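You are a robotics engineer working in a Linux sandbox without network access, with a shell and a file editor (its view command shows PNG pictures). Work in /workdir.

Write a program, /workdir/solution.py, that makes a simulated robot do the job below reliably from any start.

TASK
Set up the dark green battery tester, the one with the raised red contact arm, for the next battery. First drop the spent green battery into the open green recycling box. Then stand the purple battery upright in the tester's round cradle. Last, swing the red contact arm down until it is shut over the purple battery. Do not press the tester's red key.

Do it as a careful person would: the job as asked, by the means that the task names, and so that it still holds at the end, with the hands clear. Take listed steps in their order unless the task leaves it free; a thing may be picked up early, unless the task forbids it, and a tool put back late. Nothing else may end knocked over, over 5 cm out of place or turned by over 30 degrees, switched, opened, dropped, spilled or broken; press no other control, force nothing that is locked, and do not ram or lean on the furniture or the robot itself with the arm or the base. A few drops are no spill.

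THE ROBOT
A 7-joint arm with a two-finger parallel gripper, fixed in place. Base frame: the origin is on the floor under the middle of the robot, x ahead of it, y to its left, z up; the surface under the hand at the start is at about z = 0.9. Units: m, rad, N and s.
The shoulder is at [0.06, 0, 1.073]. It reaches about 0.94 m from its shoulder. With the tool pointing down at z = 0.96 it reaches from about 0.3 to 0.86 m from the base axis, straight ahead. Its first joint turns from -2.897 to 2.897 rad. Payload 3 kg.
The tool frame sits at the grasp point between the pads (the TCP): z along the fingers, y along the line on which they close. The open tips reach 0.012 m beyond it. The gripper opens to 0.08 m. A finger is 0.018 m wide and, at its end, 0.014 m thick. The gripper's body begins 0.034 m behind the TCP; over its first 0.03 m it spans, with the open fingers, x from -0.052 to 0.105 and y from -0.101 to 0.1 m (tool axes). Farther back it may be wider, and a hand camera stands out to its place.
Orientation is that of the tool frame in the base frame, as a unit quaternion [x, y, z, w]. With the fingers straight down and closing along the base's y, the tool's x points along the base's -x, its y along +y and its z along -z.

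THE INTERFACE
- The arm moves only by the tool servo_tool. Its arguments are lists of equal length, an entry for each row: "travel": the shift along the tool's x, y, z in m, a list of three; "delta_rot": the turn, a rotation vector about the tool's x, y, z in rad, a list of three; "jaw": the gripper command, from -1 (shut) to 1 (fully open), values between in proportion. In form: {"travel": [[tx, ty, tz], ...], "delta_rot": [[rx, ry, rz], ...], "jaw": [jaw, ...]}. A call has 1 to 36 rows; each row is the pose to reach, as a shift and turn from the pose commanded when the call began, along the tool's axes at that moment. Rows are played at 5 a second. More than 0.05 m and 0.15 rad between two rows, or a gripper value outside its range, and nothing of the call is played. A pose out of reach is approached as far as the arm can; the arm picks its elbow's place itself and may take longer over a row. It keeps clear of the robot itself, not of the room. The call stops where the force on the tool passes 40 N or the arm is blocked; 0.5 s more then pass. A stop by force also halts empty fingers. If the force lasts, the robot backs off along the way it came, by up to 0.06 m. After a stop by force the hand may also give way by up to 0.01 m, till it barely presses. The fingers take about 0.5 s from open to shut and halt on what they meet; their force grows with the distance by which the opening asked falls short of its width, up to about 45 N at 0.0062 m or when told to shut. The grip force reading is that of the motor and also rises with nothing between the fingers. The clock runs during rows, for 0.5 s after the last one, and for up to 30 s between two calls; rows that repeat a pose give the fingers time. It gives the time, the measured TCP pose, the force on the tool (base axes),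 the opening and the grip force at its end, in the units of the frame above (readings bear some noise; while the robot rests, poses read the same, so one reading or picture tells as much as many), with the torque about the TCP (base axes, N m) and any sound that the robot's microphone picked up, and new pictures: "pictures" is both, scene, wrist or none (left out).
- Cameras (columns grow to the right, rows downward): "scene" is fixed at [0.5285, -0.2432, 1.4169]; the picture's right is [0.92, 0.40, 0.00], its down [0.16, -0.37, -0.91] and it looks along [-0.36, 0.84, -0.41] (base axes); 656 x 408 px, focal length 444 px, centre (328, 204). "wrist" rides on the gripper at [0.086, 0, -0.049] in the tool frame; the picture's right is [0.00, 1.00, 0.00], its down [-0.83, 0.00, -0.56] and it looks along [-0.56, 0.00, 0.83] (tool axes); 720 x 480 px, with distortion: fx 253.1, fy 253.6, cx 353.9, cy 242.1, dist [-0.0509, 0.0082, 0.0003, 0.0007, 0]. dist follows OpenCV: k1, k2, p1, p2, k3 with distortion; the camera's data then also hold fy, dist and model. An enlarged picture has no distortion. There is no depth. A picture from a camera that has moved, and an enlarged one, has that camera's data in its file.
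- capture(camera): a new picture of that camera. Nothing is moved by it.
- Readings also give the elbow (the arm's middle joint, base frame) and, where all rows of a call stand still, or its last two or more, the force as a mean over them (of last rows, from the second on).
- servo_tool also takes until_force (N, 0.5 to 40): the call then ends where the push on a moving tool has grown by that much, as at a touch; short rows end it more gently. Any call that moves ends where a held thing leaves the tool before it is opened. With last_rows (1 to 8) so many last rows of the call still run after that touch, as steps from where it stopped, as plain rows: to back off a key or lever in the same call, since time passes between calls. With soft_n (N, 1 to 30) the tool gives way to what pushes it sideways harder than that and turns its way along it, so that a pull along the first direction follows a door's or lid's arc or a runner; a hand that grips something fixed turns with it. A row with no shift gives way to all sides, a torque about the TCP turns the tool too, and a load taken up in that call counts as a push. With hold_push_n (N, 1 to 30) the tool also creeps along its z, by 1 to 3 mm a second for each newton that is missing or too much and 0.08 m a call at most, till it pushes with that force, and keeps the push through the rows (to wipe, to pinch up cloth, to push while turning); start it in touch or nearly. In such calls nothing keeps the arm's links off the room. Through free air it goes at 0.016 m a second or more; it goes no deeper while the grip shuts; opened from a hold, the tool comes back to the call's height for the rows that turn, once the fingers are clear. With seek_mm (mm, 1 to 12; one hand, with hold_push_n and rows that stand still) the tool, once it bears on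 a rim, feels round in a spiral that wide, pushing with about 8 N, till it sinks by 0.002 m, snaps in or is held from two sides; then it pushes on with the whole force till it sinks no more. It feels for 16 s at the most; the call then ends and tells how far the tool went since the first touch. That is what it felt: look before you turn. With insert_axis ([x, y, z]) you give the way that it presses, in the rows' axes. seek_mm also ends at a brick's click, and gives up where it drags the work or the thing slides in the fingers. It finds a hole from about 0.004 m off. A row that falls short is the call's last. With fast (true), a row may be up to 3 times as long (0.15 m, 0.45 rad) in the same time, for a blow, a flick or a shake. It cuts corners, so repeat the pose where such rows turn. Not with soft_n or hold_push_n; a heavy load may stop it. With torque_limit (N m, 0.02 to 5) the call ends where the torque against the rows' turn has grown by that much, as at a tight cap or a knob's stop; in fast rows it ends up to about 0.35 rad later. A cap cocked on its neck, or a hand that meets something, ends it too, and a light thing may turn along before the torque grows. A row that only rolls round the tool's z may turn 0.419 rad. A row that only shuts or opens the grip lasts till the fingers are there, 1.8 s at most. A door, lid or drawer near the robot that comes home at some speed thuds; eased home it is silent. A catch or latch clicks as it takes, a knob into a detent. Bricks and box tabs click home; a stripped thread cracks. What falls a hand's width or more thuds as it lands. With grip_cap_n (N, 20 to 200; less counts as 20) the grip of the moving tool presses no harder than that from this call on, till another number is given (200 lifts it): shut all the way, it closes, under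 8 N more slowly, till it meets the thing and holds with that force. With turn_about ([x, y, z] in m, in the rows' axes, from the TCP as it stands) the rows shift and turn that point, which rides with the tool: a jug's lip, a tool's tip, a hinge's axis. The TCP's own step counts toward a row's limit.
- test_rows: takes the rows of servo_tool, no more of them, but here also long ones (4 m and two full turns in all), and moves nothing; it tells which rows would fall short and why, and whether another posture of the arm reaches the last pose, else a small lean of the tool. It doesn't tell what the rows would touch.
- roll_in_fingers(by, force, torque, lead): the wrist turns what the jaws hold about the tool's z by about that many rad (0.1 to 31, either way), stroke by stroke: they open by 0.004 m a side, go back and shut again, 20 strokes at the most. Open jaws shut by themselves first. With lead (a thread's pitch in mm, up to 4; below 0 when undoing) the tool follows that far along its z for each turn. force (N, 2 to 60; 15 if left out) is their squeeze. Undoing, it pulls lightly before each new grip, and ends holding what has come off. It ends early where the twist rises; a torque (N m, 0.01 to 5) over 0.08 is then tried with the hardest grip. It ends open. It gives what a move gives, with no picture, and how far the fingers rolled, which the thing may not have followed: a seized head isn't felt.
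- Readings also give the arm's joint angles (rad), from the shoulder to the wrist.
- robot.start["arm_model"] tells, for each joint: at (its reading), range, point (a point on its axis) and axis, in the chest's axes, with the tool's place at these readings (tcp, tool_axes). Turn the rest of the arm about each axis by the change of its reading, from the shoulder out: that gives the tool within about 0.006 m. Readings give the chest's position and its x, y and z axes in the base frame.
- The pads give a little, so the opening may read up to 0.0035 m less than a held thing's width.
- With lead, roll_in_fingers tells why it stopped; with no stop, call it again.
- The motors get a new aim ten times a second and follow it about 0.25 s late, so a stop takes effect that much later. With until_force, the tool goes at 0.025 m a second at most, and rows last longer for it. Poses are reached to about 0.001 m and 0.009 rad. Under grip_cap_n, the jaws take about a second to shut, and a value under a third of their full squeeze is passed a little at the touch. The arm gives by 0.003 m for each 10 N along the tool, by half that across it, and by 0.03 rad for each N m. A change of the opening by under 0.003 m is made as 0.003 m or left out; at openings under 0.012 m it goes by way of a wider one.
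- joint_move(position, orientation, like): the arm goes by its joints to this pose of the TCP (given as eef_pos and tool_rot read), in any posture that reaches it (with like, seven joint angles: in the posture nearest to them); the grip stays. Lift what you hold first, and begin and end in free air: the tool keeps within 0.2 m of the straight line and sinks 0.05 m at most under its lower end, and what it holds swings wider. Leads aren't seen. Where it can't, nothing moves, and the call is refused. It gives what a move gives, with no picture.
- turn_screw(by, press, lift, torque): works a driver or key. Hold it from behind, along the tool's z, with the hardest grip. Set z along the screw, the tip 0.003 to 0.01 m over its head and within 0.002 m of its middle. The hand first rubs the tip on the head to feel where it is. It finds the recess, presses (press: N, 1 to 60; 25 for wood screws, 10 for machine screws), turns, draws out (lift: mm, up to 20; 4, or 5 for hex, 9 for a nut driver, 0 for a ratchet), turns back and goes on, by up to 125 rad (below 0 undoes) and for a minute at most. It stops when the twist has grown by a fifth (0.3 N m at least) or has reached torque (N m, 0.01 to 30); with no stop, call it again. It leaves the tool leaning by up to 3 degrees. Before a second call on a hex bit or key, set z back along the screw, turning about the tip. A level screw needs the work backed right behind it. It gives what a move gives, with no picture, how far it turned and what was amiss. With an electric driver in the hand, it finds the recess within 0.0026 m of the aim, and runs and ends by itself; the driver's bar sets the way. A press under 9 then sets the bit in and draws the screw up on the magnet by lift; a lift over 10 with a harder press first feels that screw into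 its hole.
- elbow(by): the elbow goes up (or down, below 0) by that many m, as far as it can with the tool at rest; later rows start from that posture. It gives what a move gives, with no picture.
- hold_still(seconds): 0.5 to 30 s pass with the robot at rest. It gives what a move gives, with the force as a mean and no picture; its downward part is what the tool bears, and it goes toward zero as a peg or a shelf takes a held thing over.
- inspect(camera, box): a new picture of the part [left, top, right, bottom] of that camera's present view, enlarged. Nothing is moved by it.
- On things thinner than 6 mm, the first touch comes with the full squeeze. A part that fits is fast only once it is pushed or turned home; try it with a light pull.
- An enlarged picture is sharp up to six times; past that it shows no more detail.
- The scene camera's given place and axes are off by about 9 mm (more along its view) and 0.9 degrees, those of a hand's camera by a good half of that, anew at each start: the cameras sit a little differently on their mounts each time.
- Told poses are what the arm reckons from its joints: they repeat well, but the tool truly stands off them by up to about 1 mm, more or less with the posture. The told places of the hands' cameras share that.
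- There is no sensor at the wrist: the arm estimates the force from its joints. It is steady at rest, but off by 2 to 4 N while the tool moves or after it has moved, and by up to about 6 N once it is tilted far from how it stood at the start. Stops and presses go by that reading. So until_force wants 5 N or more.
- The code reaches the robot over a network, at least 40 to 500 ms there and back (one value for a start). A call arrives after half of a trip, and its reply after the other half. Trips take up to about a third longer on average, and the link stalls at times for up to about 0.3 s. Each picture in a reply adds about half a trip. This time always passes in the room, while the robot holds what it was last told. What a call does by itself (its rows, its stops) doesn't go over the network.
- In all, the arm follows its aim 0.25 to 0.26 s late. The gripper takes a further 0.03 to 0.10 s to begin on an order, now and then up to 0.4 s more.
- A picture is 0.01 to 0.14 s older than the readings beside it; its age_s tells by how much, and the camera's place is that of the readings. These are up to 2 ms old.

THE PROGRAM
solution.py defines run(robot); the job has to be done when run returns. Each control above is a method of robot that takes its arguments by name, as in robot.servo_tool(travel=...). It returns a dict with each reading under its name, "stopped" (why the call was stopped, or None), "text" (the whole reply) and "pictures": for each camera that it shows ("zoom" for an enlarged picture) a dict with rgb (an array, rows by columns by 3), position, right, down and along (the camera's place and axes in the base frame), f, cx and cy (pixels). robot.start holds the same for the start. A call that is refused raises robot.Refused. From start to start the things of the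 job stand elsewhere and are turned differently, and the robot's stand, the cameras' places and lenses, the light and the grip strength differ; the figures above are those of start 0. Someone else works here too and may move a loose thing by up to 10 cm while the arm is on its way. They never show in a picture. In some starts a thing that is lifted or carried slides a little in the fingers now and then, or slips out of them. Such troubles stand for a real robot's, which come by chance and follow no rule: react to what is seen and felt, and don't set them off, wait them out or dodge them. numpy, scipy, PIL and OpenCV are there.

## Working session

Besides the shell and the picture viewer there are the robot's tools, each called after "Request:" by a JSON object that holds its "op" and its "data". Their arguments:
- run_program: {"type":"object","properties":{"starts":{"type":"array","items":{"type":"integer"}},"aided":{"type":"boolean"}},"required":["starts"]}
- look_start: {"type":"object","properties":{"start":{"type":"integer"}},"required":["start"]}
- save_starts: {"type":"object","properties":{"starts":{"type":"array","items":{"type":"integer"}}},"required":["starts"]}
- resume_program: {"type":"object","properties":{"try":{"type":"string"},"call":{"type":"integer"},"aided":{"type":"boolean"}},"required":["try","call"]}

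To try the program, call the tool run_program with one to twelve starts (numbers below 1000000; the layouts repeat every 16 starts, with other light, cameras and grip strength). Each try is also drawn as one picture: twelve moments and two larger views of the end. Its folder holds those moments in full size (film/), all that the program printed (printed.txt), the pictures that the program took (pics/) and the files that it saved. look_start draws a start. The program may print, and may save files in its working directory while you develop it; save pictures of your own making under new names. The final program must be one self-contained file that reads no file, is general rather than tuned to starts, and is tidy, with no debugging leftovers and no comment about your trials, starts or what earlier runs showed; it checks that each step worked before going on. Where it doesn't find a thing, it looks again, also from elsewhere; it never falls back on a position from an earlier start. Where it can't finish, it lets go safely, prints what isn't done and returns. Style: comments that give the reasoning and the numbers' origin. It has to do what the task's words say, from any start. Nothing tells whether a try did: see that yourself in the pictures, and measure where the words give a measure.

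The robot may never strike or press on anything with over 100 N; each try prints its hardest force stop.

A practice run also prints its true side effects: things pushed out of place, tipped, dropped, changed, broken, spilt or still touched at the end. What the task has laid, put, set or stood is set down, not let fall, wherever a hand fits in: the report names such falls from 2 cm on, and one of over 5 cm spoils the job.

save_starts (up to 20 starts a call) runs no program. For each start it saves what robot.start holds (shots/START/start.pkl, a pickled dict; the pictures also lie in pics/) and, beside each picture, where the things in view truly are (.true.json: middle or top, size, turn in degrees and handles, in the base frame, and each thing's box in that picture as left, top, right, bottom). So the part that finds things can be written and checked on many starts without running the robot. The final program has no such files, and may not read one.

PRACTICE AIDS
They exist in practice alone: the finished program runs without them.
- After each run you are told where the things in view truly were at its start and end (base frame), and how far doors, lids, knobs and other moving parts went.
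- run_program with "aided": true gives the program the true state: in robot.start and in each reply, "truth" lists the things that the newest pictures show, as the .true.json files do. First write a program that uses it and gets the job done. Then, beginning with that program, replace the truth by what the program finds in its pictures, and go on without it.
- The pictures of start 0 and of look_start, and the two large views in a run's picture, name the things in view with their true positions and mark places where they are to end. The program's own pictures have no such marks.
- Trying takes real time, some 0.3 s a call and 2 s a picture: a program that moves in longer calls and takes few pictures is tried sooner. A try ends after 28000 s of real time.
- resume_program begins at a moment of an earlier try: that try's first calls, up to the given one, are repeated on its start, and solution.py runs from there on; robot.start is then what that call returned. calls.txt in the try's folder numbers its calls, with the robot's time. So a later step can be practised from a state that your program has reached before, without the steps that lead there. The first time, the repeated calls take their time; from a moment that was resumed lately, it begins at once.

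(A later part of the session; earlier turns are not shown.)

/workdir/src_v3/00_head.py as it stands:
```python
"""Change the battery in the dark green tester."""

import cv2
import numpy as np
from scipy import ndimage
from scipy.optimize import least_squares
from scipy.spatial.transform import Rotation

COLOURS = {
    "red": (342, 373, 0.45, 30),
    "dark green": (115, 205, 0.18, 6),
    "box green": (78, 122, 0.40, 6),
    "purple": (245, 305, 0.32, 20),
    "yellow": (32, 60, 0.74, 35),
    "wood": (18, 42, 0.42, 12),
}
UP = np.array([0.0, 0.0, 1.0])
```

```bash
cd /workdir && cat build.sh && wc -l src/* && cat src/00_head.py src/10_camera.py src/20_tester.py
```

```text
#!/bin/bash
# build.sh [dev]: assemble solution.py from src; "dev" appends the recording wrapper
cd /workdir; cat src/*.py > core.py; cp core.py solution.py
[ "$1" = dev ] && cat devtail.py >> solution.py
python3 -m py_compile solution.py
   29 src/00_head.py
  175 src/10_camera.py
  116 src/20_tester.py
  264 src/30_things.py
  179 src/40_hand.py
  176 src/50_room.py
  567 src/60_job.py
 1506 total
"""Set up the dark green battery tester for the next battery.

The spent green battery goes into the recycling box, the purple one is stood in the cradle, and
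the contact arm is swung down on it. Each step ends with a look at what it did, and is taken up
again from what is seen if a battery slid, fell or was moved.

The cameras give no depth, so things are found by fitting models of their known size to the
pictures. The tester is found first. It sets the bench frame, in which all later poses are given:
the origin lies under the cradle's middle, u points to the tester's back, v to its left, z up.
Units are m, rad and N.
"""

import cv2
import numpy as np
from scipy import ndimage
from scipy.optimize import least_squares
from scipy.spatial.transform import Rotation

# Hue from and to (degrees), least saturation and least value (of 255). Taken from the things'
# own pixels and widened, as light, shade and the cameras' colour casts vary.
COLOURS = {
    "red": (342, 373, 0.45, 30),
    "dark green": (115, 205, 0.18, 6),
    "box green": (78, 122, 0.40, 6),
    "purple": (245, 305, 0.32, 20),
    "yellow": (32, 60, 0.74, 35),
    "wood": (18, 42, 0.42, 12),
}
UP = np.array([0.0, 0.0, 1.0])


# ---------------------------------------------------------------- cameras and colours

def spin(angle):
    """Rotation about the vertical."""
    c, s = np.cos(angle), np.sin(angle)
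    return np.array([[c, -s, 0.0], [s, c, 0.0], [0.0, 0.0, 1.0]])


def unit(vectors):
    return vectors / (np.linalg.norm(vectors, axis=-1, keepdims=True) + 1e-12)


def wrapped(angle):
    return (angle + np.pi) % (2 * np.pi) - np.pi


def grid(*axes):
    """All combinations of the given coordinates, one to a row."""
    return np.stack(np.meshgrid(*axes, indexing="ij"), -1).reshape(-1, len(axes)).astype(float)


class Picture:
    """One picture, with its colour masks and edge channels worked out on demand."""

    def __init__(self, data):
        self.data = data
        # A slight blur takes the grain out of the colours.
        self.rgb = cv2.GaussianBlur(data["rgb"].astype(np.float32), (0, 0), 0.7)
        self.layers = {}

    def layer(self, name):
        if name not in self.layers:
            self.layers[name] = self.work_out(name).astype(np.float32)
        return self.layers[name]

    def work_out(self, name):
        red, green, blue = np.moveaxis(self.rgb, -1, 0)
        if name == "brightness":
            return self.rgb.mean(-1)
        # These two rise from wood, metal or a finger to the purple label and to its yellow foot.
        if name == "purple edge":
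            return blue + np.minimum(red, blue) - 2 * green
        if name == "yellow edge":
            return green - 2 * blue
        if name == "redness":
            # Red over green, smoothed against the grain that rules in deep shade.
            return (cv2.GaussianBlur(red, (0, 0), 1.5) + 0.5) / (cv2.GaussianBlur(green, (0, 0), 1.5) + 0.01)
        if name == "label green":
            # In the shade its hue is the box's, but it is the purer green; under a sheen it is the bluer.
            return np.maximum(red, blue) + 5 < green * np.where(blue > 1.05 * red, 0.72, 0.52)
        hue, saturation, value = np.moveaxis(cv2.cvtColor(self.rgb, cv2.COLOR_RGB2HSV), -1, 0)
        if name == "grey":
            return (saturation < 0.4) & (value > 22)
        low, high, least_saturation, least_value = COLOURS[name]
        return ((hue - low) % 360 <= high - low) & (saturation >= least_saturation) & (value >= least_value)

    def read(self, name, pixels):
        """The layer at these pixels; NaN outside the picture."""
        layer = self.layer(name)
        x, y = np.nan_to_num(np.moveaxis(pixels, -1, 0), nan=-9.0)
        return ndimage.map_coordinates(layer, [y, x], order=1, cval=np.nan)

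    def blobs(self, name, least_area):
        """The pixels (column, row) of each patch of a colour, largest first."""
        labels, count = ndimage.label(self.layer(name))
        sizes = np.bincount(labels.ravel())[1:]
        order = [k for k in np.argsort(-sizes)[:40] if sizes[k] >= least_area]
        return [np.argwhere(labels == k + 1)[:, ::-1].astype(float) for k in order]


class View:
    """A picture with its camera placed in a frame (x, y, heading in the base frame).

    mount corrects the camera's told place: a shift and a turn in its own axes.
    """

    def __init__(self, picture, frame=(0.0, 0.0, 0.0), mount=np.zeros(6)):
        data = picture.data
        self.picture = picture
        told = np.column_stack([data["right"], data["down"], data["along"]])
        back = spin(-frame[2])
        self.place = back @ (data["position"] + told @ mount[:3] - [frame[0], frame[1], 0.0])
        self.axes = back @ told @ Rotation.from_rotvec(mount[3:]).as_matrix()
        self.focal = np.array([data["f"], data.get("fy", data["f"])])
        self.centre = np.array([data["cx"], data["cy"]])
        self.distortion = np.asarray(data.get("dist", np.zeros(5)), float)

    def project(self, points):
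        """The pixels of points, by OpenCV's lens model; NaN for those behind the camera."""
        local = (points - self.place) @ self.axes
        depth = np.where(local[..., 2] > 0.01, local[..., 2], np.nan)
        x, y = local[..., 0] / depth, local[..., 1] / depth
        k1, k2, p1, p2, k3 = self.distortion
        r2 = x * x + y * y
        radial = 1 + r2 * (k1 + r2 * (k2 + r2 * k3))
        bent = np.stack([x * radial + 2 * p1 * x * y + p2 * (r2 + 2 * x * x),
                         y * radial + p1 * (r2 + 2 * y * y) + 2 * p2 * x * y], -1)
        return self.centre + self.focal * bent

    def on_level(self, pixels, height):
        """Where the rays through these pixels meet the level plane at that height."""
        flat = (np.reshape(pixels, (-1, 1, 2)) - self.centre) / self.focal
        flat = cv2.undistortPoints(flat, np.eye(3), self.distortion)[:, 0]
        rays = np.column_stack([flat, np.ones(len(flat))]) @ self.axes.T
        fall = np.where(rays[:, 2] < -0.02, rays[:, 2], np.nan)
        return self.place + rays * ((height - self.place[2]) / fall)[:, None]

    def shows(self, name, points):
        return self.picture.read(name, self.project(points))

    def share(self, name, points, unseen=0.5):
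        """The share of the points (last but one axis) that show a colour."""
        return np.nan_to_num(self.shows(name, points), nan=unseen).mean(-1)


def placed(points, poses):
    """Model points put at each of the poses (x, y, heading)."""
    x, y, heading = np.atleast_2d(poses).T[:, :, None]
    c, s = np.cos(heading), np.sin(heading)
    return np.stack([x + c * points[:, 0] - s * points[:, 1],
                     y + s * points[:, 0] + c * points[:, 1],
                     0 * x + points[:, 2]], -1)


def climb(score, pose, steps, rounds=4):
    """Grid search round a pose, with the steps halved in each round."""
    offsets = grid(*[[0, -1, 1, -2, 2]] * len(pose)) * steps
    for k in range(rounds):
        poses = pose + offsets / 2 ** k
        scores = score(poses)
        # A flat top is common with colour masks: take its middle.
        pose = poses[scores >= scores.max() - 0.003].mean(0)
    return pose, float(score(pose[None])[0])


def find_edges(view, channel, points, tangents, inwards, reach):
    """Look across each model edge, up to reach (m), for the steepest rise of a channel.

    Returns which points found an edge, the edges' pixels and their normals.
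    """
    pixels = view.project(points)
    along = unit(view.project(points + 1e-4 * tangents) - pixels)
    normals = along[:, ::-1] * [1, -1]
    normals *= np.sign(np.sum(normals * (view.project(points + 1e-4 * inwards) - pixels), 1))[:, None]
    span = max(2.0, reach * view.focal[0] / np.median(np.linalg.norm(points - view.place, axis=1)))
    steps = np.arange(-np.ceil(span) - 1, np.ceil(span) + 1.1, 0.5)
    lines = pixels[:, None] + steps[:, None] * normals[:, None]
    profiles = np.mean([view.picture.read(channel, lines + k * along[:, None]) for k in (-1, 0, 1)], 0)
    slopes = np.nan_to_num(ndimage.gaussian_filter1d(profiles, 1.2, axis=1, order=1, mode="nearest"))
    # Of two like edges the nearer wins; a parabola through its peak gives the fraction of a pixel.
    best = 1 + np.argmax((slopes * (1 - 0.4 * (steps / steps[-1]) ** 2))[:, 1:-1], 1)
    before, peak, after = (slopes[np.arange(len(best)), best + k] for k in (-1, 0, 1))
    offsets = steps[best] + 0.25 * np.clip((before - after) / np.minimum(before - 2 * peak + after, -1e-6), -2, 2)
    # An edge far weaker than the others is grain, or lies in a shadow.
    found = (peak > max(0.5, 0.3 * np.percentile(peak, 75))) & (np.abs(offsets) < span)
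    return found, (pixels + offsets[:, None] * normals)[found], normals[found]


def misses(view, points, pixels, normals):
    """How far (px) the projected model points lie from the edges found for them."""
    return np.nan_to_num(np.sum((view.project(points) - pixels) * normals, 1), nan=30.0)


def solve(residuals, start, spread):
    """Robust least squares; residuals in pixels, spread is each unknown's prior uncertainty."""
    start, spread = np.asarray(start, float), np.asarray(spread, float)

    def with_prior(scaled):
        # The Cauchy loss is applied by hand so that the prior stays quadratic.
        r = residuals(start + scaled * spread)
        return np.concatenate([np.sign(r) * np.sqrt(np.log1p(r * r)), scaled])

    return start + spread * least_squares(with_prior, np.zeros(len(start)), max_nfev=40).x


# ---------------------------------------------------------------- finding the tester

# The tester's measures in the bench frame, triangulated from close pictures of it.
COUNTER, DECK, KEY_TOP = 0.9, 0.935, 0.946     # heights; the deck is also the cradle's floor
CRADLE_DEPTH = 0.020
KEY = np.array([-0.028, -0.080])               # the red key's middle
PANEL = (0.0069, 0.0329, -0.110, -0.050)       # the pale panel: u from and to, v from and to
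PANEL_TOP = 0.9353
WINDOWS = [(0.0219, 0.0287, -0.1039, -0.0895), (0.0219, 0.0287, -0.0704, -0.0560)]  # dark, in the panel
PIVOT = np.array([0.043, 0.0, 1.004])          # the contact arm's hinge
RAISED = np.radians(105)                       # ... and its top stop


def arm_point(angle, radius):
    """A point on the contact arm's middle line; angle 0 is level, over the cradle."""
    return PIVOT + np.multiply.outer(radius, [-np.cos(angle), 0.0, np.sin(angle)])


def tester_score(view, poses):
    """How well the tester's colours fit at each pose (x, y, heading of its back), 0 to 1.

    It wants a red key on a dark green case that ends where it should, a raised red arm and a
    pale panel. The yellow bulb tester has a red key too, but none of the rest.
    """
    def share(name, points, unseen=0.5):
        return view.share(name, placed(points, poses), unseen)

    key = grid(KEY[0] + np.array([-0.008, 0.008]), KEY[1] + np.linspace(-0.012, 0.012, 4), [KEY_TOP])
    deck = np.vstack([grid([-0.048, -0.02, 0.0, 0.02, 0.048], [-0.04], [DECK]),
                      grid([-0.05, -0.002, 0.048], [-0.06, -0.085, -0.11], [DECK]),
                      grid([-0.07], [-0.11, -0.07, -0.03, 0.0, 0.025], [COUNTER + 0.004]),
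                      grid([-0.05, -0.03], [0.028], [DECK])])
    around = np.vstack([grid([-0.09], np.linspace(-0.13, 0.05, 6), [COUNTER]),
                        grid([-0.07, -0.03, 0.01], [-0.148, 0.066], [COUNTER])])
    arm = arm_point(RAISED, np.linspace(0.015, 0.085, 8))
    panel = grid([0.012, 0.017], np.linspace(-0.106, -0.054, 5), [DECK])
    light = [np.nan_to_num(view.shows("brightness", placed(p, poses)), nan=40.0) for p in (panel, deck)]
    pale = (light[0] > 1.4 * np.median(light[1], axis=1, keepdims=True) + 3).mean(1)
    return (2 * share("red", key, 0.0) + 3 * share("dark green", deck) + 2 * (1 - share("dark green", around))
            + 1.5 * share("red", arm) + 1.5 * pale) / 10


def spot_tester(view):
    """The best tester pose in a picture and its score; every key-sized red patch is tried."""
    best = (None, 0.0)
    headings = np.radians(np.arange(0, 360, 6))
    for blob in view.picture.blobs("red", 8):
        points = view.on_level(blob, KEY_TOP)[:, :2]
        key = points.mean(0)
        # Within the arm's reach, and of about the key's size (24 by 36 mm).
        if not (np.linalg.norm(key) < 1.1 and 0.004 < points.std(0).max() < 0.04):
            continue
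        poses = np.array([[*(key - spin(h)[:2, :2] @ KEY), h] for h in headings])
        scores = tester_score(view, poses)
        if scores.max() > 0.5:
            found = climb(lambda p: tester_score(view, p), poses[np.argmax(scores)], [0.005, 0.005, 0.05])
            best = max(best, found, key=lambda f: f[1])
    return best


def rectangle_edges(bounds, height, spacing, brighter_inside):
    """Points, tangents and directions towards the bright side on a level rectangle."""
    u0, u1, v0, v1 = bounds
    corners = np.array([[u0, v0, height], [u1, v0, height], [u1, v1, height], [u0, v1, height]])
    rows = []
    for a, b in zip(corners, np.roll(corners, -1, 0)):
        tangent = unit(b - a)
        inward = np.cross(UP, tangent) * (1 if brighter_inside else -1)
        count = max(2, round(np.linalg.norm(b - a) / spacing))
        rows += [(point, tangent, inward) for point in np.linspace(a + 0.002 * tangent, b - 0.002 * tangent, count)]
    return np.array(rows)


def trace_panel(picture, frame, mount):
    """Edges of the tester's pale panel in a close picture, or None.

    The panel is printed flat, so its outline is the same from every side and in every light.
    """
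    frame, score = climb(lambda p: tester_score(View(picture, mount=mount), p), frame, [0.005, 0.005, 0.02])
    if score < 0.7:
        return None
    outline = rectangle_edges(PANEL, PANEL_TOP, 0.003, True)
    windows = [rectangle_edges(window, PANEL_TOP, 0.003, False) for window in WINDOWS]
    rise = np.zeros(3)
    for reach in (0.006, 0.003, 0.002, 0.0012):
        # The small windows could be mistaken for the outline until the fit is close.
        points, tangents, inwards = np.concatenate([outline] + windows * (reach < 0.003)).transpose(1, 0, 2)
        found, pixels, normals = find_edges(View(picture, frame, mount), "brightness",
                                            points + rise, tangents, inwards, reach)
        # The height is left free, as the camera's told place may be off along its view.
        fit = solve(lambda x: misses(View(picture, x[:3], mount), points[found] + x[3] * UP, pixels, normals),
                    [*frame, rise[2]], [0.01, 0.01, 0.1, 0.01])
        frame, rise = fit[:3], fit[3] * UP
    error = misses(View(picture, frame, mount), points[found] + rise, pixels, normals)
    # A true fit has most of the outline within a pixel; glare or a finger may take the rest.
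    if np.sum(np.abs(error) < 1.0) < 0.6 * len(points):
        return None
    return picture, points[found], pixels, normals


def calibrate(traces, frame):
    """The tester's pose and the hand camera's mount error that explain all traces together."""
    def residuals(frame, mount, traces):
        return np.concatenate([misses(View(picture, frame, mount), *edges) for picture, *edges in traces])

    # Priors: the mount is off by some 5 mm and half a degree (robot's data sheet).
    fit = solve(lambda x: residuals(x[:3], x[3:], traces), [*frame, 0, 0, 0, 0, 0, 0],
                [0.05, 0.05, 0.2] + [0.005] * 3 + [0.009] * 3)
    frame, mount = fit[:3], fit[3:]
    error = np.median(np.abs(residuals(frame, mount, traces)))
    # The arm's own error (up to 1 mm) depends on its posture, so the last view, taken in
    # the posture of the work at the cradle, has the last word on the place.
    place = solve(lambda x: residuals([*x, frame[2]], mount, traces[-1:]), frame[:2], [0.002, 0.002])
    return np.array([*place, frame[2]]), mount, error
```

```bash
cd /workdir && cat src/40_hand.py src/50_room.py
```

```text
# ---------------------------------------------------------------- moving the hand

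# From the robot's data sheet.
FULLY_OPEN = 0.08
SHOULDER = np.array([0.06, 0.0, 1.073])       # base frame
LENS = np.array([0.086, 0.0, -0.049])         # the hand camera, tool frame
LENS_AXIS = np.array([-0.56, 0.0, 0.83])
MIDDLE_ROLL = -0.785                          # the middle of the last joint's range
MOST_ROWS = 36
# A row may shift by 0.05 m and turn by 0.15 rad; these leave room for the reading's noise.
STEP, TURN = 0.035, 0.11
# The mast on the robot's stand (x and y in the base frame), triangulated from pictures of it.
MAST = np.array([-0.163, 0.178])
# Joint angles that lead from behind the mast to before it, worked out on the arm model:
# sideways off it, upright, turned past its head, and folded down.
ROUND_THE_MAST = [[0.45, -0.7, 1.4, 1.3, 0.75, 1.9, 2.0], [2.0, -0.5, 0.7, 0.9, 0.0, 1.5, 1.6],
                  [0.9, -0.45, 0.0, 0.8, 0.0, 1.5, 0.9], [0.8, -0.7, 0.0, 2.1, 0.0, 1.65, 0.8]]


def tool_axes(poses):
    """The tool's axes (as columns) at poses (u, v, z, heading, lean).

    The fingers point down and lean towards the heading; the camera trails behind them.
    """
    heading, lean = poses[..., 3], poses[..., 4, None]
    forward = np.stack([np.cos(heading), np.sin(heading), 0 * heading], -1)
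    left, along = np.cross(UP, forward), forward * np.sin(lean) - UP * np.cos(lean)
    return np.stack([np.cross(left, along), left, along], -1)


def backed(pose, distance):
    """The pose drawn back along the fingers."""
    return np.r_[pose[:3] - distance * tool_axes(pose)[:, 2], pose[3:]]


def raised(pose, rise):
    return pose + np.r_[0, 0, rise, 0, 0]


def path(poses, step, turn):
    """Poses at most step (m) and turn (rad) apart, from the first one (left out) through the others."""
    rows = []
    for a, b in zip(poses, poses[1:]):
        count = max(np.linalg.norm(b[:3] - a[:3]) / step, np.linalg.norm(b[3:] - a[3:]) / turn, 1)
        rows.extend(np.linspace(a, b, int(np.ceil(count - 1e-6)) + 1)[1:])
    return np.array(rows)


class Hand:
    """The tool and its camera, in the bench frame (the base frame until the tester is found)."""

    def __init__(self, robot):
        self.robot, self.state = robot, robot.start
        self.frame, self.mount = np.zeros(3), np.zeros(6)
        self.aim, self.opening = self.reading(), FULLY_OPEN

    def reading(self):
        return np.array(self.state["eef_pos"]), Rotation.from_quat(self.state["tool_rot"])

    def to_bench(self, point):
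        return spin(-self.frame[2]) @ (point - np.r_[self.frame[:2], 0])

    @property
    def shoulder(self):
        return self.to_bench(SHOULDER)

    def unwound(self, pose, roll=MIDDLE_ROLL):
        """The same pose, its heading taken by whole turns nearest to a reading of the last joint.

        That joint reads the direction from the shoulder to the hand less the heading. Straight
        moves between such headings never run across its stop.
        """
        away = pose[:3] - self.shoulder
        middle = np.arctan2(away[1], away[0]) - roll
        return np.r_[pose[:3], middle + wrapped(pose[3] - middle), pose[4]]

    @property
    def pose(self):
        place, turn = self.reading()
        axes = spin(-self.frame[2]) @ turn.as_matrix()
        heading, lean = np.arctan2(-axes[0, 1], axes[1, 1]), np.arctan2(-axes[2, 0], -axes[2, 2])
        return self.unwound(np.r_[self.to_bench(place), heading, lean], self.state["joint angles"][6])

    def grips(self, width, widest=None):
        """Whether something of this width, or range of widths, is squeezed; it reads up to 3.5 mm less."""
        return width - 0.005 < self.state["width"] < (widest or width) + 0.003 and self.state["grip_force"] > 8

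    def rows(self, poses):
        """The poses as servo_tool wants them: relative to the pose last commanded."""
        place, turn = self.aim
        places = poses[:, :3] @ spin(self.frame[2]).T + np.r_[self.frame[:2], 0]
        turns = Rotation.from_matrix(spin(self.frame[2]) @ tool_axes(poses))
        vectors = (turn.inv() * turns).as_rotvec()
        # Past half a turn a rotation vector flips over; the rows must go on smoothly instead.
        for k in range(1, len(vectors)):
            if np.linalg.norm(vectors[k] - vectors[k - 1]) > np.pi:
                vectors[k] -= 2 * np.pi * unit(vectors[k])
        return dict(travel=turn.inv().apply(places - place).tolist(), delta_rot=vectors.tolist(),
                    jaw=[2 * self.opening / FULLY_OPEN - 1] * len(poses))

    def reaches(self, *poses):
        """Whether the arm can go straight through the poses; nothing moves."""
        try:
            return "would fall short" not in self.robot.test_rows(
                **self.rows(path([self.pose, *poses], 0.15, 0.5)))["text"]
        except self.robot.Refused:
            return False

    def play(self, rows, **options):
        """One servo_tool call; returns whether it ran to its end."""
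        self.state = self.robot.servo_tool(**rows, **options)
        place, turn = self.aim
        place, turn = place + turn.apply(rows["travel"][-1]), turn * Rotation.from_rotvec(rows["delta_rot"][-1])
        at, turned = self.reading()
        arrived = not self.state["stopped"] and np.linalg.norm(at - place) < 0.01
        # A stop moves the commanded pose to about where the tool is. Otherwise it is known, and
        # only pulled a little towards the reading so that no error can build up.
        pull = 0.3 if arrived else 1.0
        self.aim = (place + pull * (at - place),
                    turn * Rotation.from_rotvec(pull * (turn.inv() * turned).as_rotvec()))
        return arrived

    def move(self, *poses, step=STEP, **options):
        """Go straight through the poses; returns whether the tool arrived."""
        rows = path([self.pose, *poses], step, TURN)
        return all(self.play(self.rows(rows[k:k + MOST_ROWS]), **options) for k in range(0, len(rows), MOST_ROWS))

    def set_jaws(self, opening, **options):
        self.opening = opening
        self.play(dict(travel=[[0, 0, 0]], delta_rot=[[0, 0, 0]], jaw=[2 * opening / FULLY_OPEN - 1]), **options)

    def feel_for_hole(self):
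        """Press the load lightly down and lead it round, by up to 4 mm, until it sinks."""
        pose = self.pose
        self.play(self.rows(pose[None]), hold_push_n=8, seek_mm=4, insert_axis=(-UP @ tool_axes(pose)).tolist())

    @property
    def swivelled(self):
        """Whether the third joint has swung the elbow to the side, where it is apt to meet things."""
        return abs(self.state["joint angles"][2]) > 0.8

    def raise_elbow(self):
        """As high as it will go; the tool stays where it is."""
        self.state = self.robot.elbow(by=0.3)

    @property
    def hooked(self):
        """Whether the forearm is caught on the mast, which fits into the hollow behind the wrist."""
        forearm = np.linspace(self.state["elbow"], self.state["eef_pos"])
        return np.linalg.norm(forearm[:, :2] - MAST, axis=1).min() < 0.06

    def take_posture(self, angles):
        """Go to these joint angles; returns whether nothing stopped the arm."""
        model = self.robot.start["arm_model"]
        place, turn = np.array(model["tcp"]), Rotation.from_matrix(np.transpose(model["tool_axes"]))
        for point, axis, change in reversed([*zip(model["point"], model["axis"], np.subtract(angles, model["at"]))]):
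            swing = Rotation.from_rotvec(change * np.array(axis))
            place, turn = point + swing.apply(place - point), swing * turn
        self.state = self.robot.joint_move(position=(place + self.state["chest position"]).tolist(),
                                           orientation=turn.as_quat().tolist(), like=angles)
        self.aim = self.reading()
        return not self.state["stopped"]

    def square_shoulder(self):
        """Let the first joint take over the third's turn. With the upper arm upright the two share
        an axis, so the tool hardly moves; straight moves can't get across this posture."""
        first, second, third, *others = self.state["joint angles"]
        if abs(second) < 0.25:
            self.state = self.robot.joint_move(position=self.state["eef_pos"], orientation=self.state["tool_rot"],
                                               like=[first + third, 0, 0, *others])
            self.aim = self.reading()

    def picture(self, camera="wrist"):
        return Picture(self.robot.capture(camera=camera)["pictures"][camera])

    def look(self):
        return View(self.picture(), self.frame, self.mount)


# ---------------------------------------------------------------- keeping clear of the room

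# What stands round the tester, measured on the workbench and rounded outwards, as keep-out blocks:
# u from and to, v from and to, z from and to, and a radius grown round the block.
FIXTURES = np.array([
    [-0.340, 0.300, -2.000, 2.000, 0.000, 0.900, 0.000],    # counter
    [0.245, 0.500, -2.000, 2.000, 0.000, 2.000, 0.000],     # wall
    [-0.078, 0.078, -0.135, 0.055, 0.000, 0.904, 0.000],    # tester: foot plate
    [-0.058, 0.058, -0.118, 0.038, 0.000, 0.935, 0.000],    # ... case
    [-0.040, -0.016, -0.098, -0.062, 0.000, 0.946, 0.006],  # ... red key, with a berth
    [-0.019, 0.019, -0.019, 0.019, 0.000, 0.950, 0.005],    # ... cradle
    [0.035, 0.053, -0.012, 0.012, 0.000, 1.010, 0.000],     # ... post
    [0.043, 0.062, -0.007, 0.007, 1.000, 1.060, 0.000],     # ... raised arm
    [0.055, 0.072, -0.012, 0.012, 1.060, 1.097, 0.000],     # ... and its paddle
    [-0.100, -0.100, -0.420, -0.260, 0.930, 0.979, 0.030],  # light bulbs
    [-0.130, -0.070, -0.470, -0.210, 0.000, 0.908, 0.000],  # their rack
    [-0.040, 0.120, -0.440, -0.240, 0.000, 0.906, 0.000],   # yellow tester: foot plate
    [-0.020, 0.100, -0.420, -0.260, 0.000, 0.951, 0.000],   # ... case
    [-0.015, 0.075, -0.410, -0.285, 0.000, 0.976, 0.000],   # ... socket and key
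    [-0.266, -0.054, -0.606, -0.514, 0.000, 1.012, 0.000],  # tins
    [-0.270, -0.210, 0.030, 0.350, 0.000, 0.926, 0.000],    # soap bars
    [-0.100, 0.087, 0.175, 0.305, 0.000, 0.908, 0.000],     # soap press: foot plate
    [-0.085, 0.005, 0.185, 0.295, 0.000, 0.945, 0.000],     # ... anvil
    [-0.062, 0.080, 0.212, 0.268, 0.000, 1.140, 0.000],     # ... column and head
    *[[u, u, 0.24, 0.24, z, z, 0.020] for u, z in np.linspace([-0.005, 1.122], [-0.145, 1.305], 10)],  # ... lever
    [0.174, 0.250, -0.190, 0.750, 1.355, 1.380, 0.000],     # rail
    [0.160, 0.250, 0.160, 0.750, 1.230, 1.390, 0.000],      # dusters
    [0.035, 0.250, -2.000, 2.000, 1.470, 2.000, 0.000],     # shelf
    [0.075, 0.250, -0.065, -0.025, 1.398, 1.500, 0.000],    # its bracket
    [-0.200, 0.250, 0.400, 2.000, 0.000, 1.200, 0.000],     # machine on the left
    [-0.200, 0.250, -2.000, -0.680, 0.000, 1.400, 0.000],   # cabinet on the right
])

# The hand as balls (x, y, z, radius in the tool frame). The spans are the data sheet's; the
# corners of body and camera are bevelled, and the wrist is that of the arm model.
HAND = np.vstack([
    grid([-0.028, -0.009, 0.009, 0.028], np.linspace(-0.101, 0.101, 11), [-0.034], [0]),          # body: face
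    grid([-0.052, 0.035], np.linspace(-0.101, 0.101, 11), [-0.045, -0.07, -0.10], [0]),           # ... sides
    grid([-0.008], [-0.101, 0.101], [-0.064, -0.10], [0]),                                        # ... ends
    grid([0.055, 0.075], [-0.025, 0, 0.025], [-0.036], [0]),                                      # camera: lens
    grid([0.105], [-0.025, 0, 0.025], [-0.054, -0.085], [0]),                                     # ... back
    grid([0], [0], [-0.13, -0.18, -0.23], [0.052]),                                               # wrist
    grid([0.035], [-0.035], [-0.135], [0.04]),                                                    # ... its handle
    grid([-0.018, 0.018], [-0.018, 0.018], [-0.27], [0.022]),                                     # ... its top
])
# The distance that is kept from everything where there is a choice: some three times the map's error.
BERTH = 0.03
# Heights to travel at: over the counter, the tester, the box, the raised arm and the press lever.
LEVELS = (0.97, 1.02, 1.07, 1.10, 1.13, 1.20, 1.35, 1.37)
# Detours lead over the free counter, past either side of the raised arm, and round or over the press lever.
DETOURS = [(-0.13, 0.0), (0.04, -0.055), (0.04, 0.055), (-0.31, 0.34), (-0.085, 0.12)]
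# A cost that no clear way reaches.
BLOCKED = 10000
# By the arm model the forearm ends this far behind the TCP, and this far off the tool's axis.
WRIST, WRIST_OFFSET = 0.207, 0.088
# Its outline in pictures, as balls of 58 mm radius: how far back from its end, and how far to its left.
FOREARM = [(0.0, -0.012), (0.0, 0.065), (0.08, 0.06), (0.16, 0.04), (0.24, 0.0)]


def block_distance(points, middles, halves):
    """Signed distances from points to blocks that lie along the axes; one block to a column."""
    gaps = np.abs(points[..., None, :] - middles) - halves
    return np.linalg.norm(np.maximum(gaps, 0), axis=-1) + np.minimum(gaps.max(-1), 0)


def finger_balls(opening):
    """The fingers thicken from 14 mm at the tips to about 26 mm at the body."""
    one = np.array([[0, opening / 2 + 0.007, 0.003, 0.009], [0, opening / 2 + 0.009, -0.010, 0.011],
                    [0, opening / 2 + 0.013, -0.024, 0.014]])
    return np.vstack([one, one * [1, -1, 1, 1]])


def battery_balls(battery):
    """Three balls that cover a battery to within 5 mm of its rims."""
    return np.array([[*(battery.middle + k * battery.axis), RADIUS + 0.001] for k in (-0.015, 0, 0.015)])


class Room:
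    """The fixtures, and the loose things where they were last seen."""

    def __init__(self, hand):
        self.hand, self.box, self.batteries = hand, None, {}

    def balls(self, poses, opening, load):
        """Middles (one row for each pose) and radii of the balls for hand, load and forearm."""
        axes = tool_axes(poses)
        balls = np.vstack([HAND, finger_balls(opening)] + ([battery_balls(load)] if load else []))
        points = poses[:, None, :3] + np.einsum("nij,mj->nmi", axes, balls[:, :3])
        # The forearm ends on the side of the elbow (0.33 m over the shoulder), and bulges to its left.
        along, elbow = axes[:, :, 2], self.hand.shoulder + 0.33 * UP
        wrist = poses[:, :3] - WRIST * along
        left = unit(np.cross(along, elbow - wrist))
        end = wrist + WRIST_OFFSET * np.cross(left, along)
        forearm = [end + back * unit(elbow - end) + aside * left for back, aside in FOREARM]
        return np.concatenate([points, np.stack(forearm, 1)], 1), np.r_[balls[:, 3], [0.058] * len(forearm)]

    def distance(self, points, batteries=()):
        """From each point to the nearest fixture, the box or one of the batteries; below 0 inside."""
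        blocks = np.vstack([FIXTURES] + [battery_balls(battery)[:, [0, 0, 1, 1, 2, 2, 3]] for battery in batteries])
        lows, highs = blocks[:, 0:6:2], blocks[:, 1:6:2]
        # Blocks far from all the points are left out, for speed.
        cloud = points.reshape(-1, 3)
        near = np.all((lows < cloud.max(0) + 0.12) & (highs > cloud.min(0) - 0.12), 1)
        gaps = block_distance(points, (lows + highs)[near] / 2, (highs - lows)[near] / 2) - blocks[near, 6]
        gaps = gaps.min(-1, initial=1.0)
        if self.box is not None:
            local = (points - np.r_[self.box[:2], COUNTER + BOX_HALF[2]]) @ spin(self.box[2])
            gaps = np.minimum(gaps, block_distance(local, np.zeros(3), BOX_HALF)[..., 0])
        return gaps

    def in_sight(self, eye, point):
        """Whether a point lies over the counter between tins and machine, with nothing before it."""
        # The blocks are rounded outwards, hence the slack.
        return (-0.34 < point[0] < 0.245 and -0.48 < point[1] < 0.4
                and self.distance(np.linspace(point, eye, 60)).min() > -0.008)

    def clearance(self, poses, opening, load=None, ignored=None):
        """The least distance (m) between the room and the hand with its load, for each pose."""
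        points, radii = self.balls(np.atleast_2d(poses), opening, load)
        batteries = [battery for kind, battery in self.batteries.items() if kind != ignored]
        return (self.distance(points, batteries) - radii).min(1)

    def strain(self, poses):
        """How awkward each pose is for the arm, as a distance (m) that it would rather be away.

        By the arm model the elbow is folded to its stop with the wrist 0.30 m from the shoulder's
        axis, and the wrist is straight, and flips over, at a lean of 0.55 rad away from it.
        """
        along = tool_axes(poses)[:, :, 2]
        away = (poses[:, :3] - WRIST * along - self.hand.shoulder) * [1, 1, 0]
        forward = np.sum(along * unit(away), 1)
        return np.maximum(0.35 - np.linalg.norm(away, axis=1), 0) + np.maximum(forward - np.sin(0.45), 0)

    def rate(self, way, opening, load, ends):
        """The cost of a way, in steps of 2 cm, and its least clearance away from its ends."""
        poses = path(way, 0.02, 0.15)
        gaps = self.clearance(poses, opening, load)
        # Nearness to things weighs most. High up the arm may meet the mast of its own stand.
        cost = np.sum(1 + 15 * np.maximum(1 - gaps / BERTH, 0) ** 2 + 100 * self.strain(poses)
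                      + 40 * np.maximum(poses[:, 2] - 1.27, 0))
        if load:
            # A load may slip, so it is kept low, and off the key.
            cost += np.sum(10 * (poses[:, 2] - COUNTER) + 15 * (np.linalg.norm(poses[:, :2] - KEY, axis=1) < 0.05))
        # The ends are as they are: from them the clearance need only grow by 3 mm a step.
        steps = 0.003 * np.arange(len(poses))
        excused = gaps > np.minimum(ends[0] + steps, ends[1] + steps[::-1]) - 0.004
        return cost + BLOCKED * np.sum(~excused & (gaps < 0.005)), gaps[~excused].min(initial=1.0)

    def routes(self, start, goal, opening, load):
        """Clear ways from start to goal, best first."""
        ends = self.clearance([start, goal], opening, load)
        if ends[1] < 0:
            return []
        ways = [[start, goal]]
        for height in LEVELS * int(np.linalg.norm(goal - start) > 0.03):
            up, over = raised(start, max(0, height - start[2])), raised(goal, max(0, height - goal[2]))
            ways.append([start, up, over, goal])
            ways += [[start, up, np.r_[u, v, height, turned[3:]], over, goal]
                     for u, v in DETOURS for turned in (start, goal)]
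        rated = sorted(((*self.rate(way, opening, load, ends), way) for way in ways), key=lambda r: r[0])
        # Where even the best is tight, bend the first few by trial and error.
        random = np.random.default_rng(0)
        for cost, gap, way in rated[:3]:
            if rated[0][1] > BERTH / 2 or (rated[0][0] < BLOCKED and cost > 1.3 * rated[0][0]):
                break
            way = np.vstack([start, path(way, 0.1, 1.0)])
            for _ in range(250 * (len(way) > 2)):
                bent, first = way.copy(), random.integers(1, len(way) - 1)
                bent[first:-1][:random.integers(1, 4)] += random.normal(0, [0.015, 0.015, 0.012, 0.15, 0.06])
                rating = self.rate(bent, opening, load, ends)
                if rating[0] < cost:
                    (cost, gap), way = rating, bent
            rated = sorted([*rated, (cost, gap, way)], key=lambda r: r[0])
        return [way[1:] for cost, _, way in rated if cost < BLOCKED]
```

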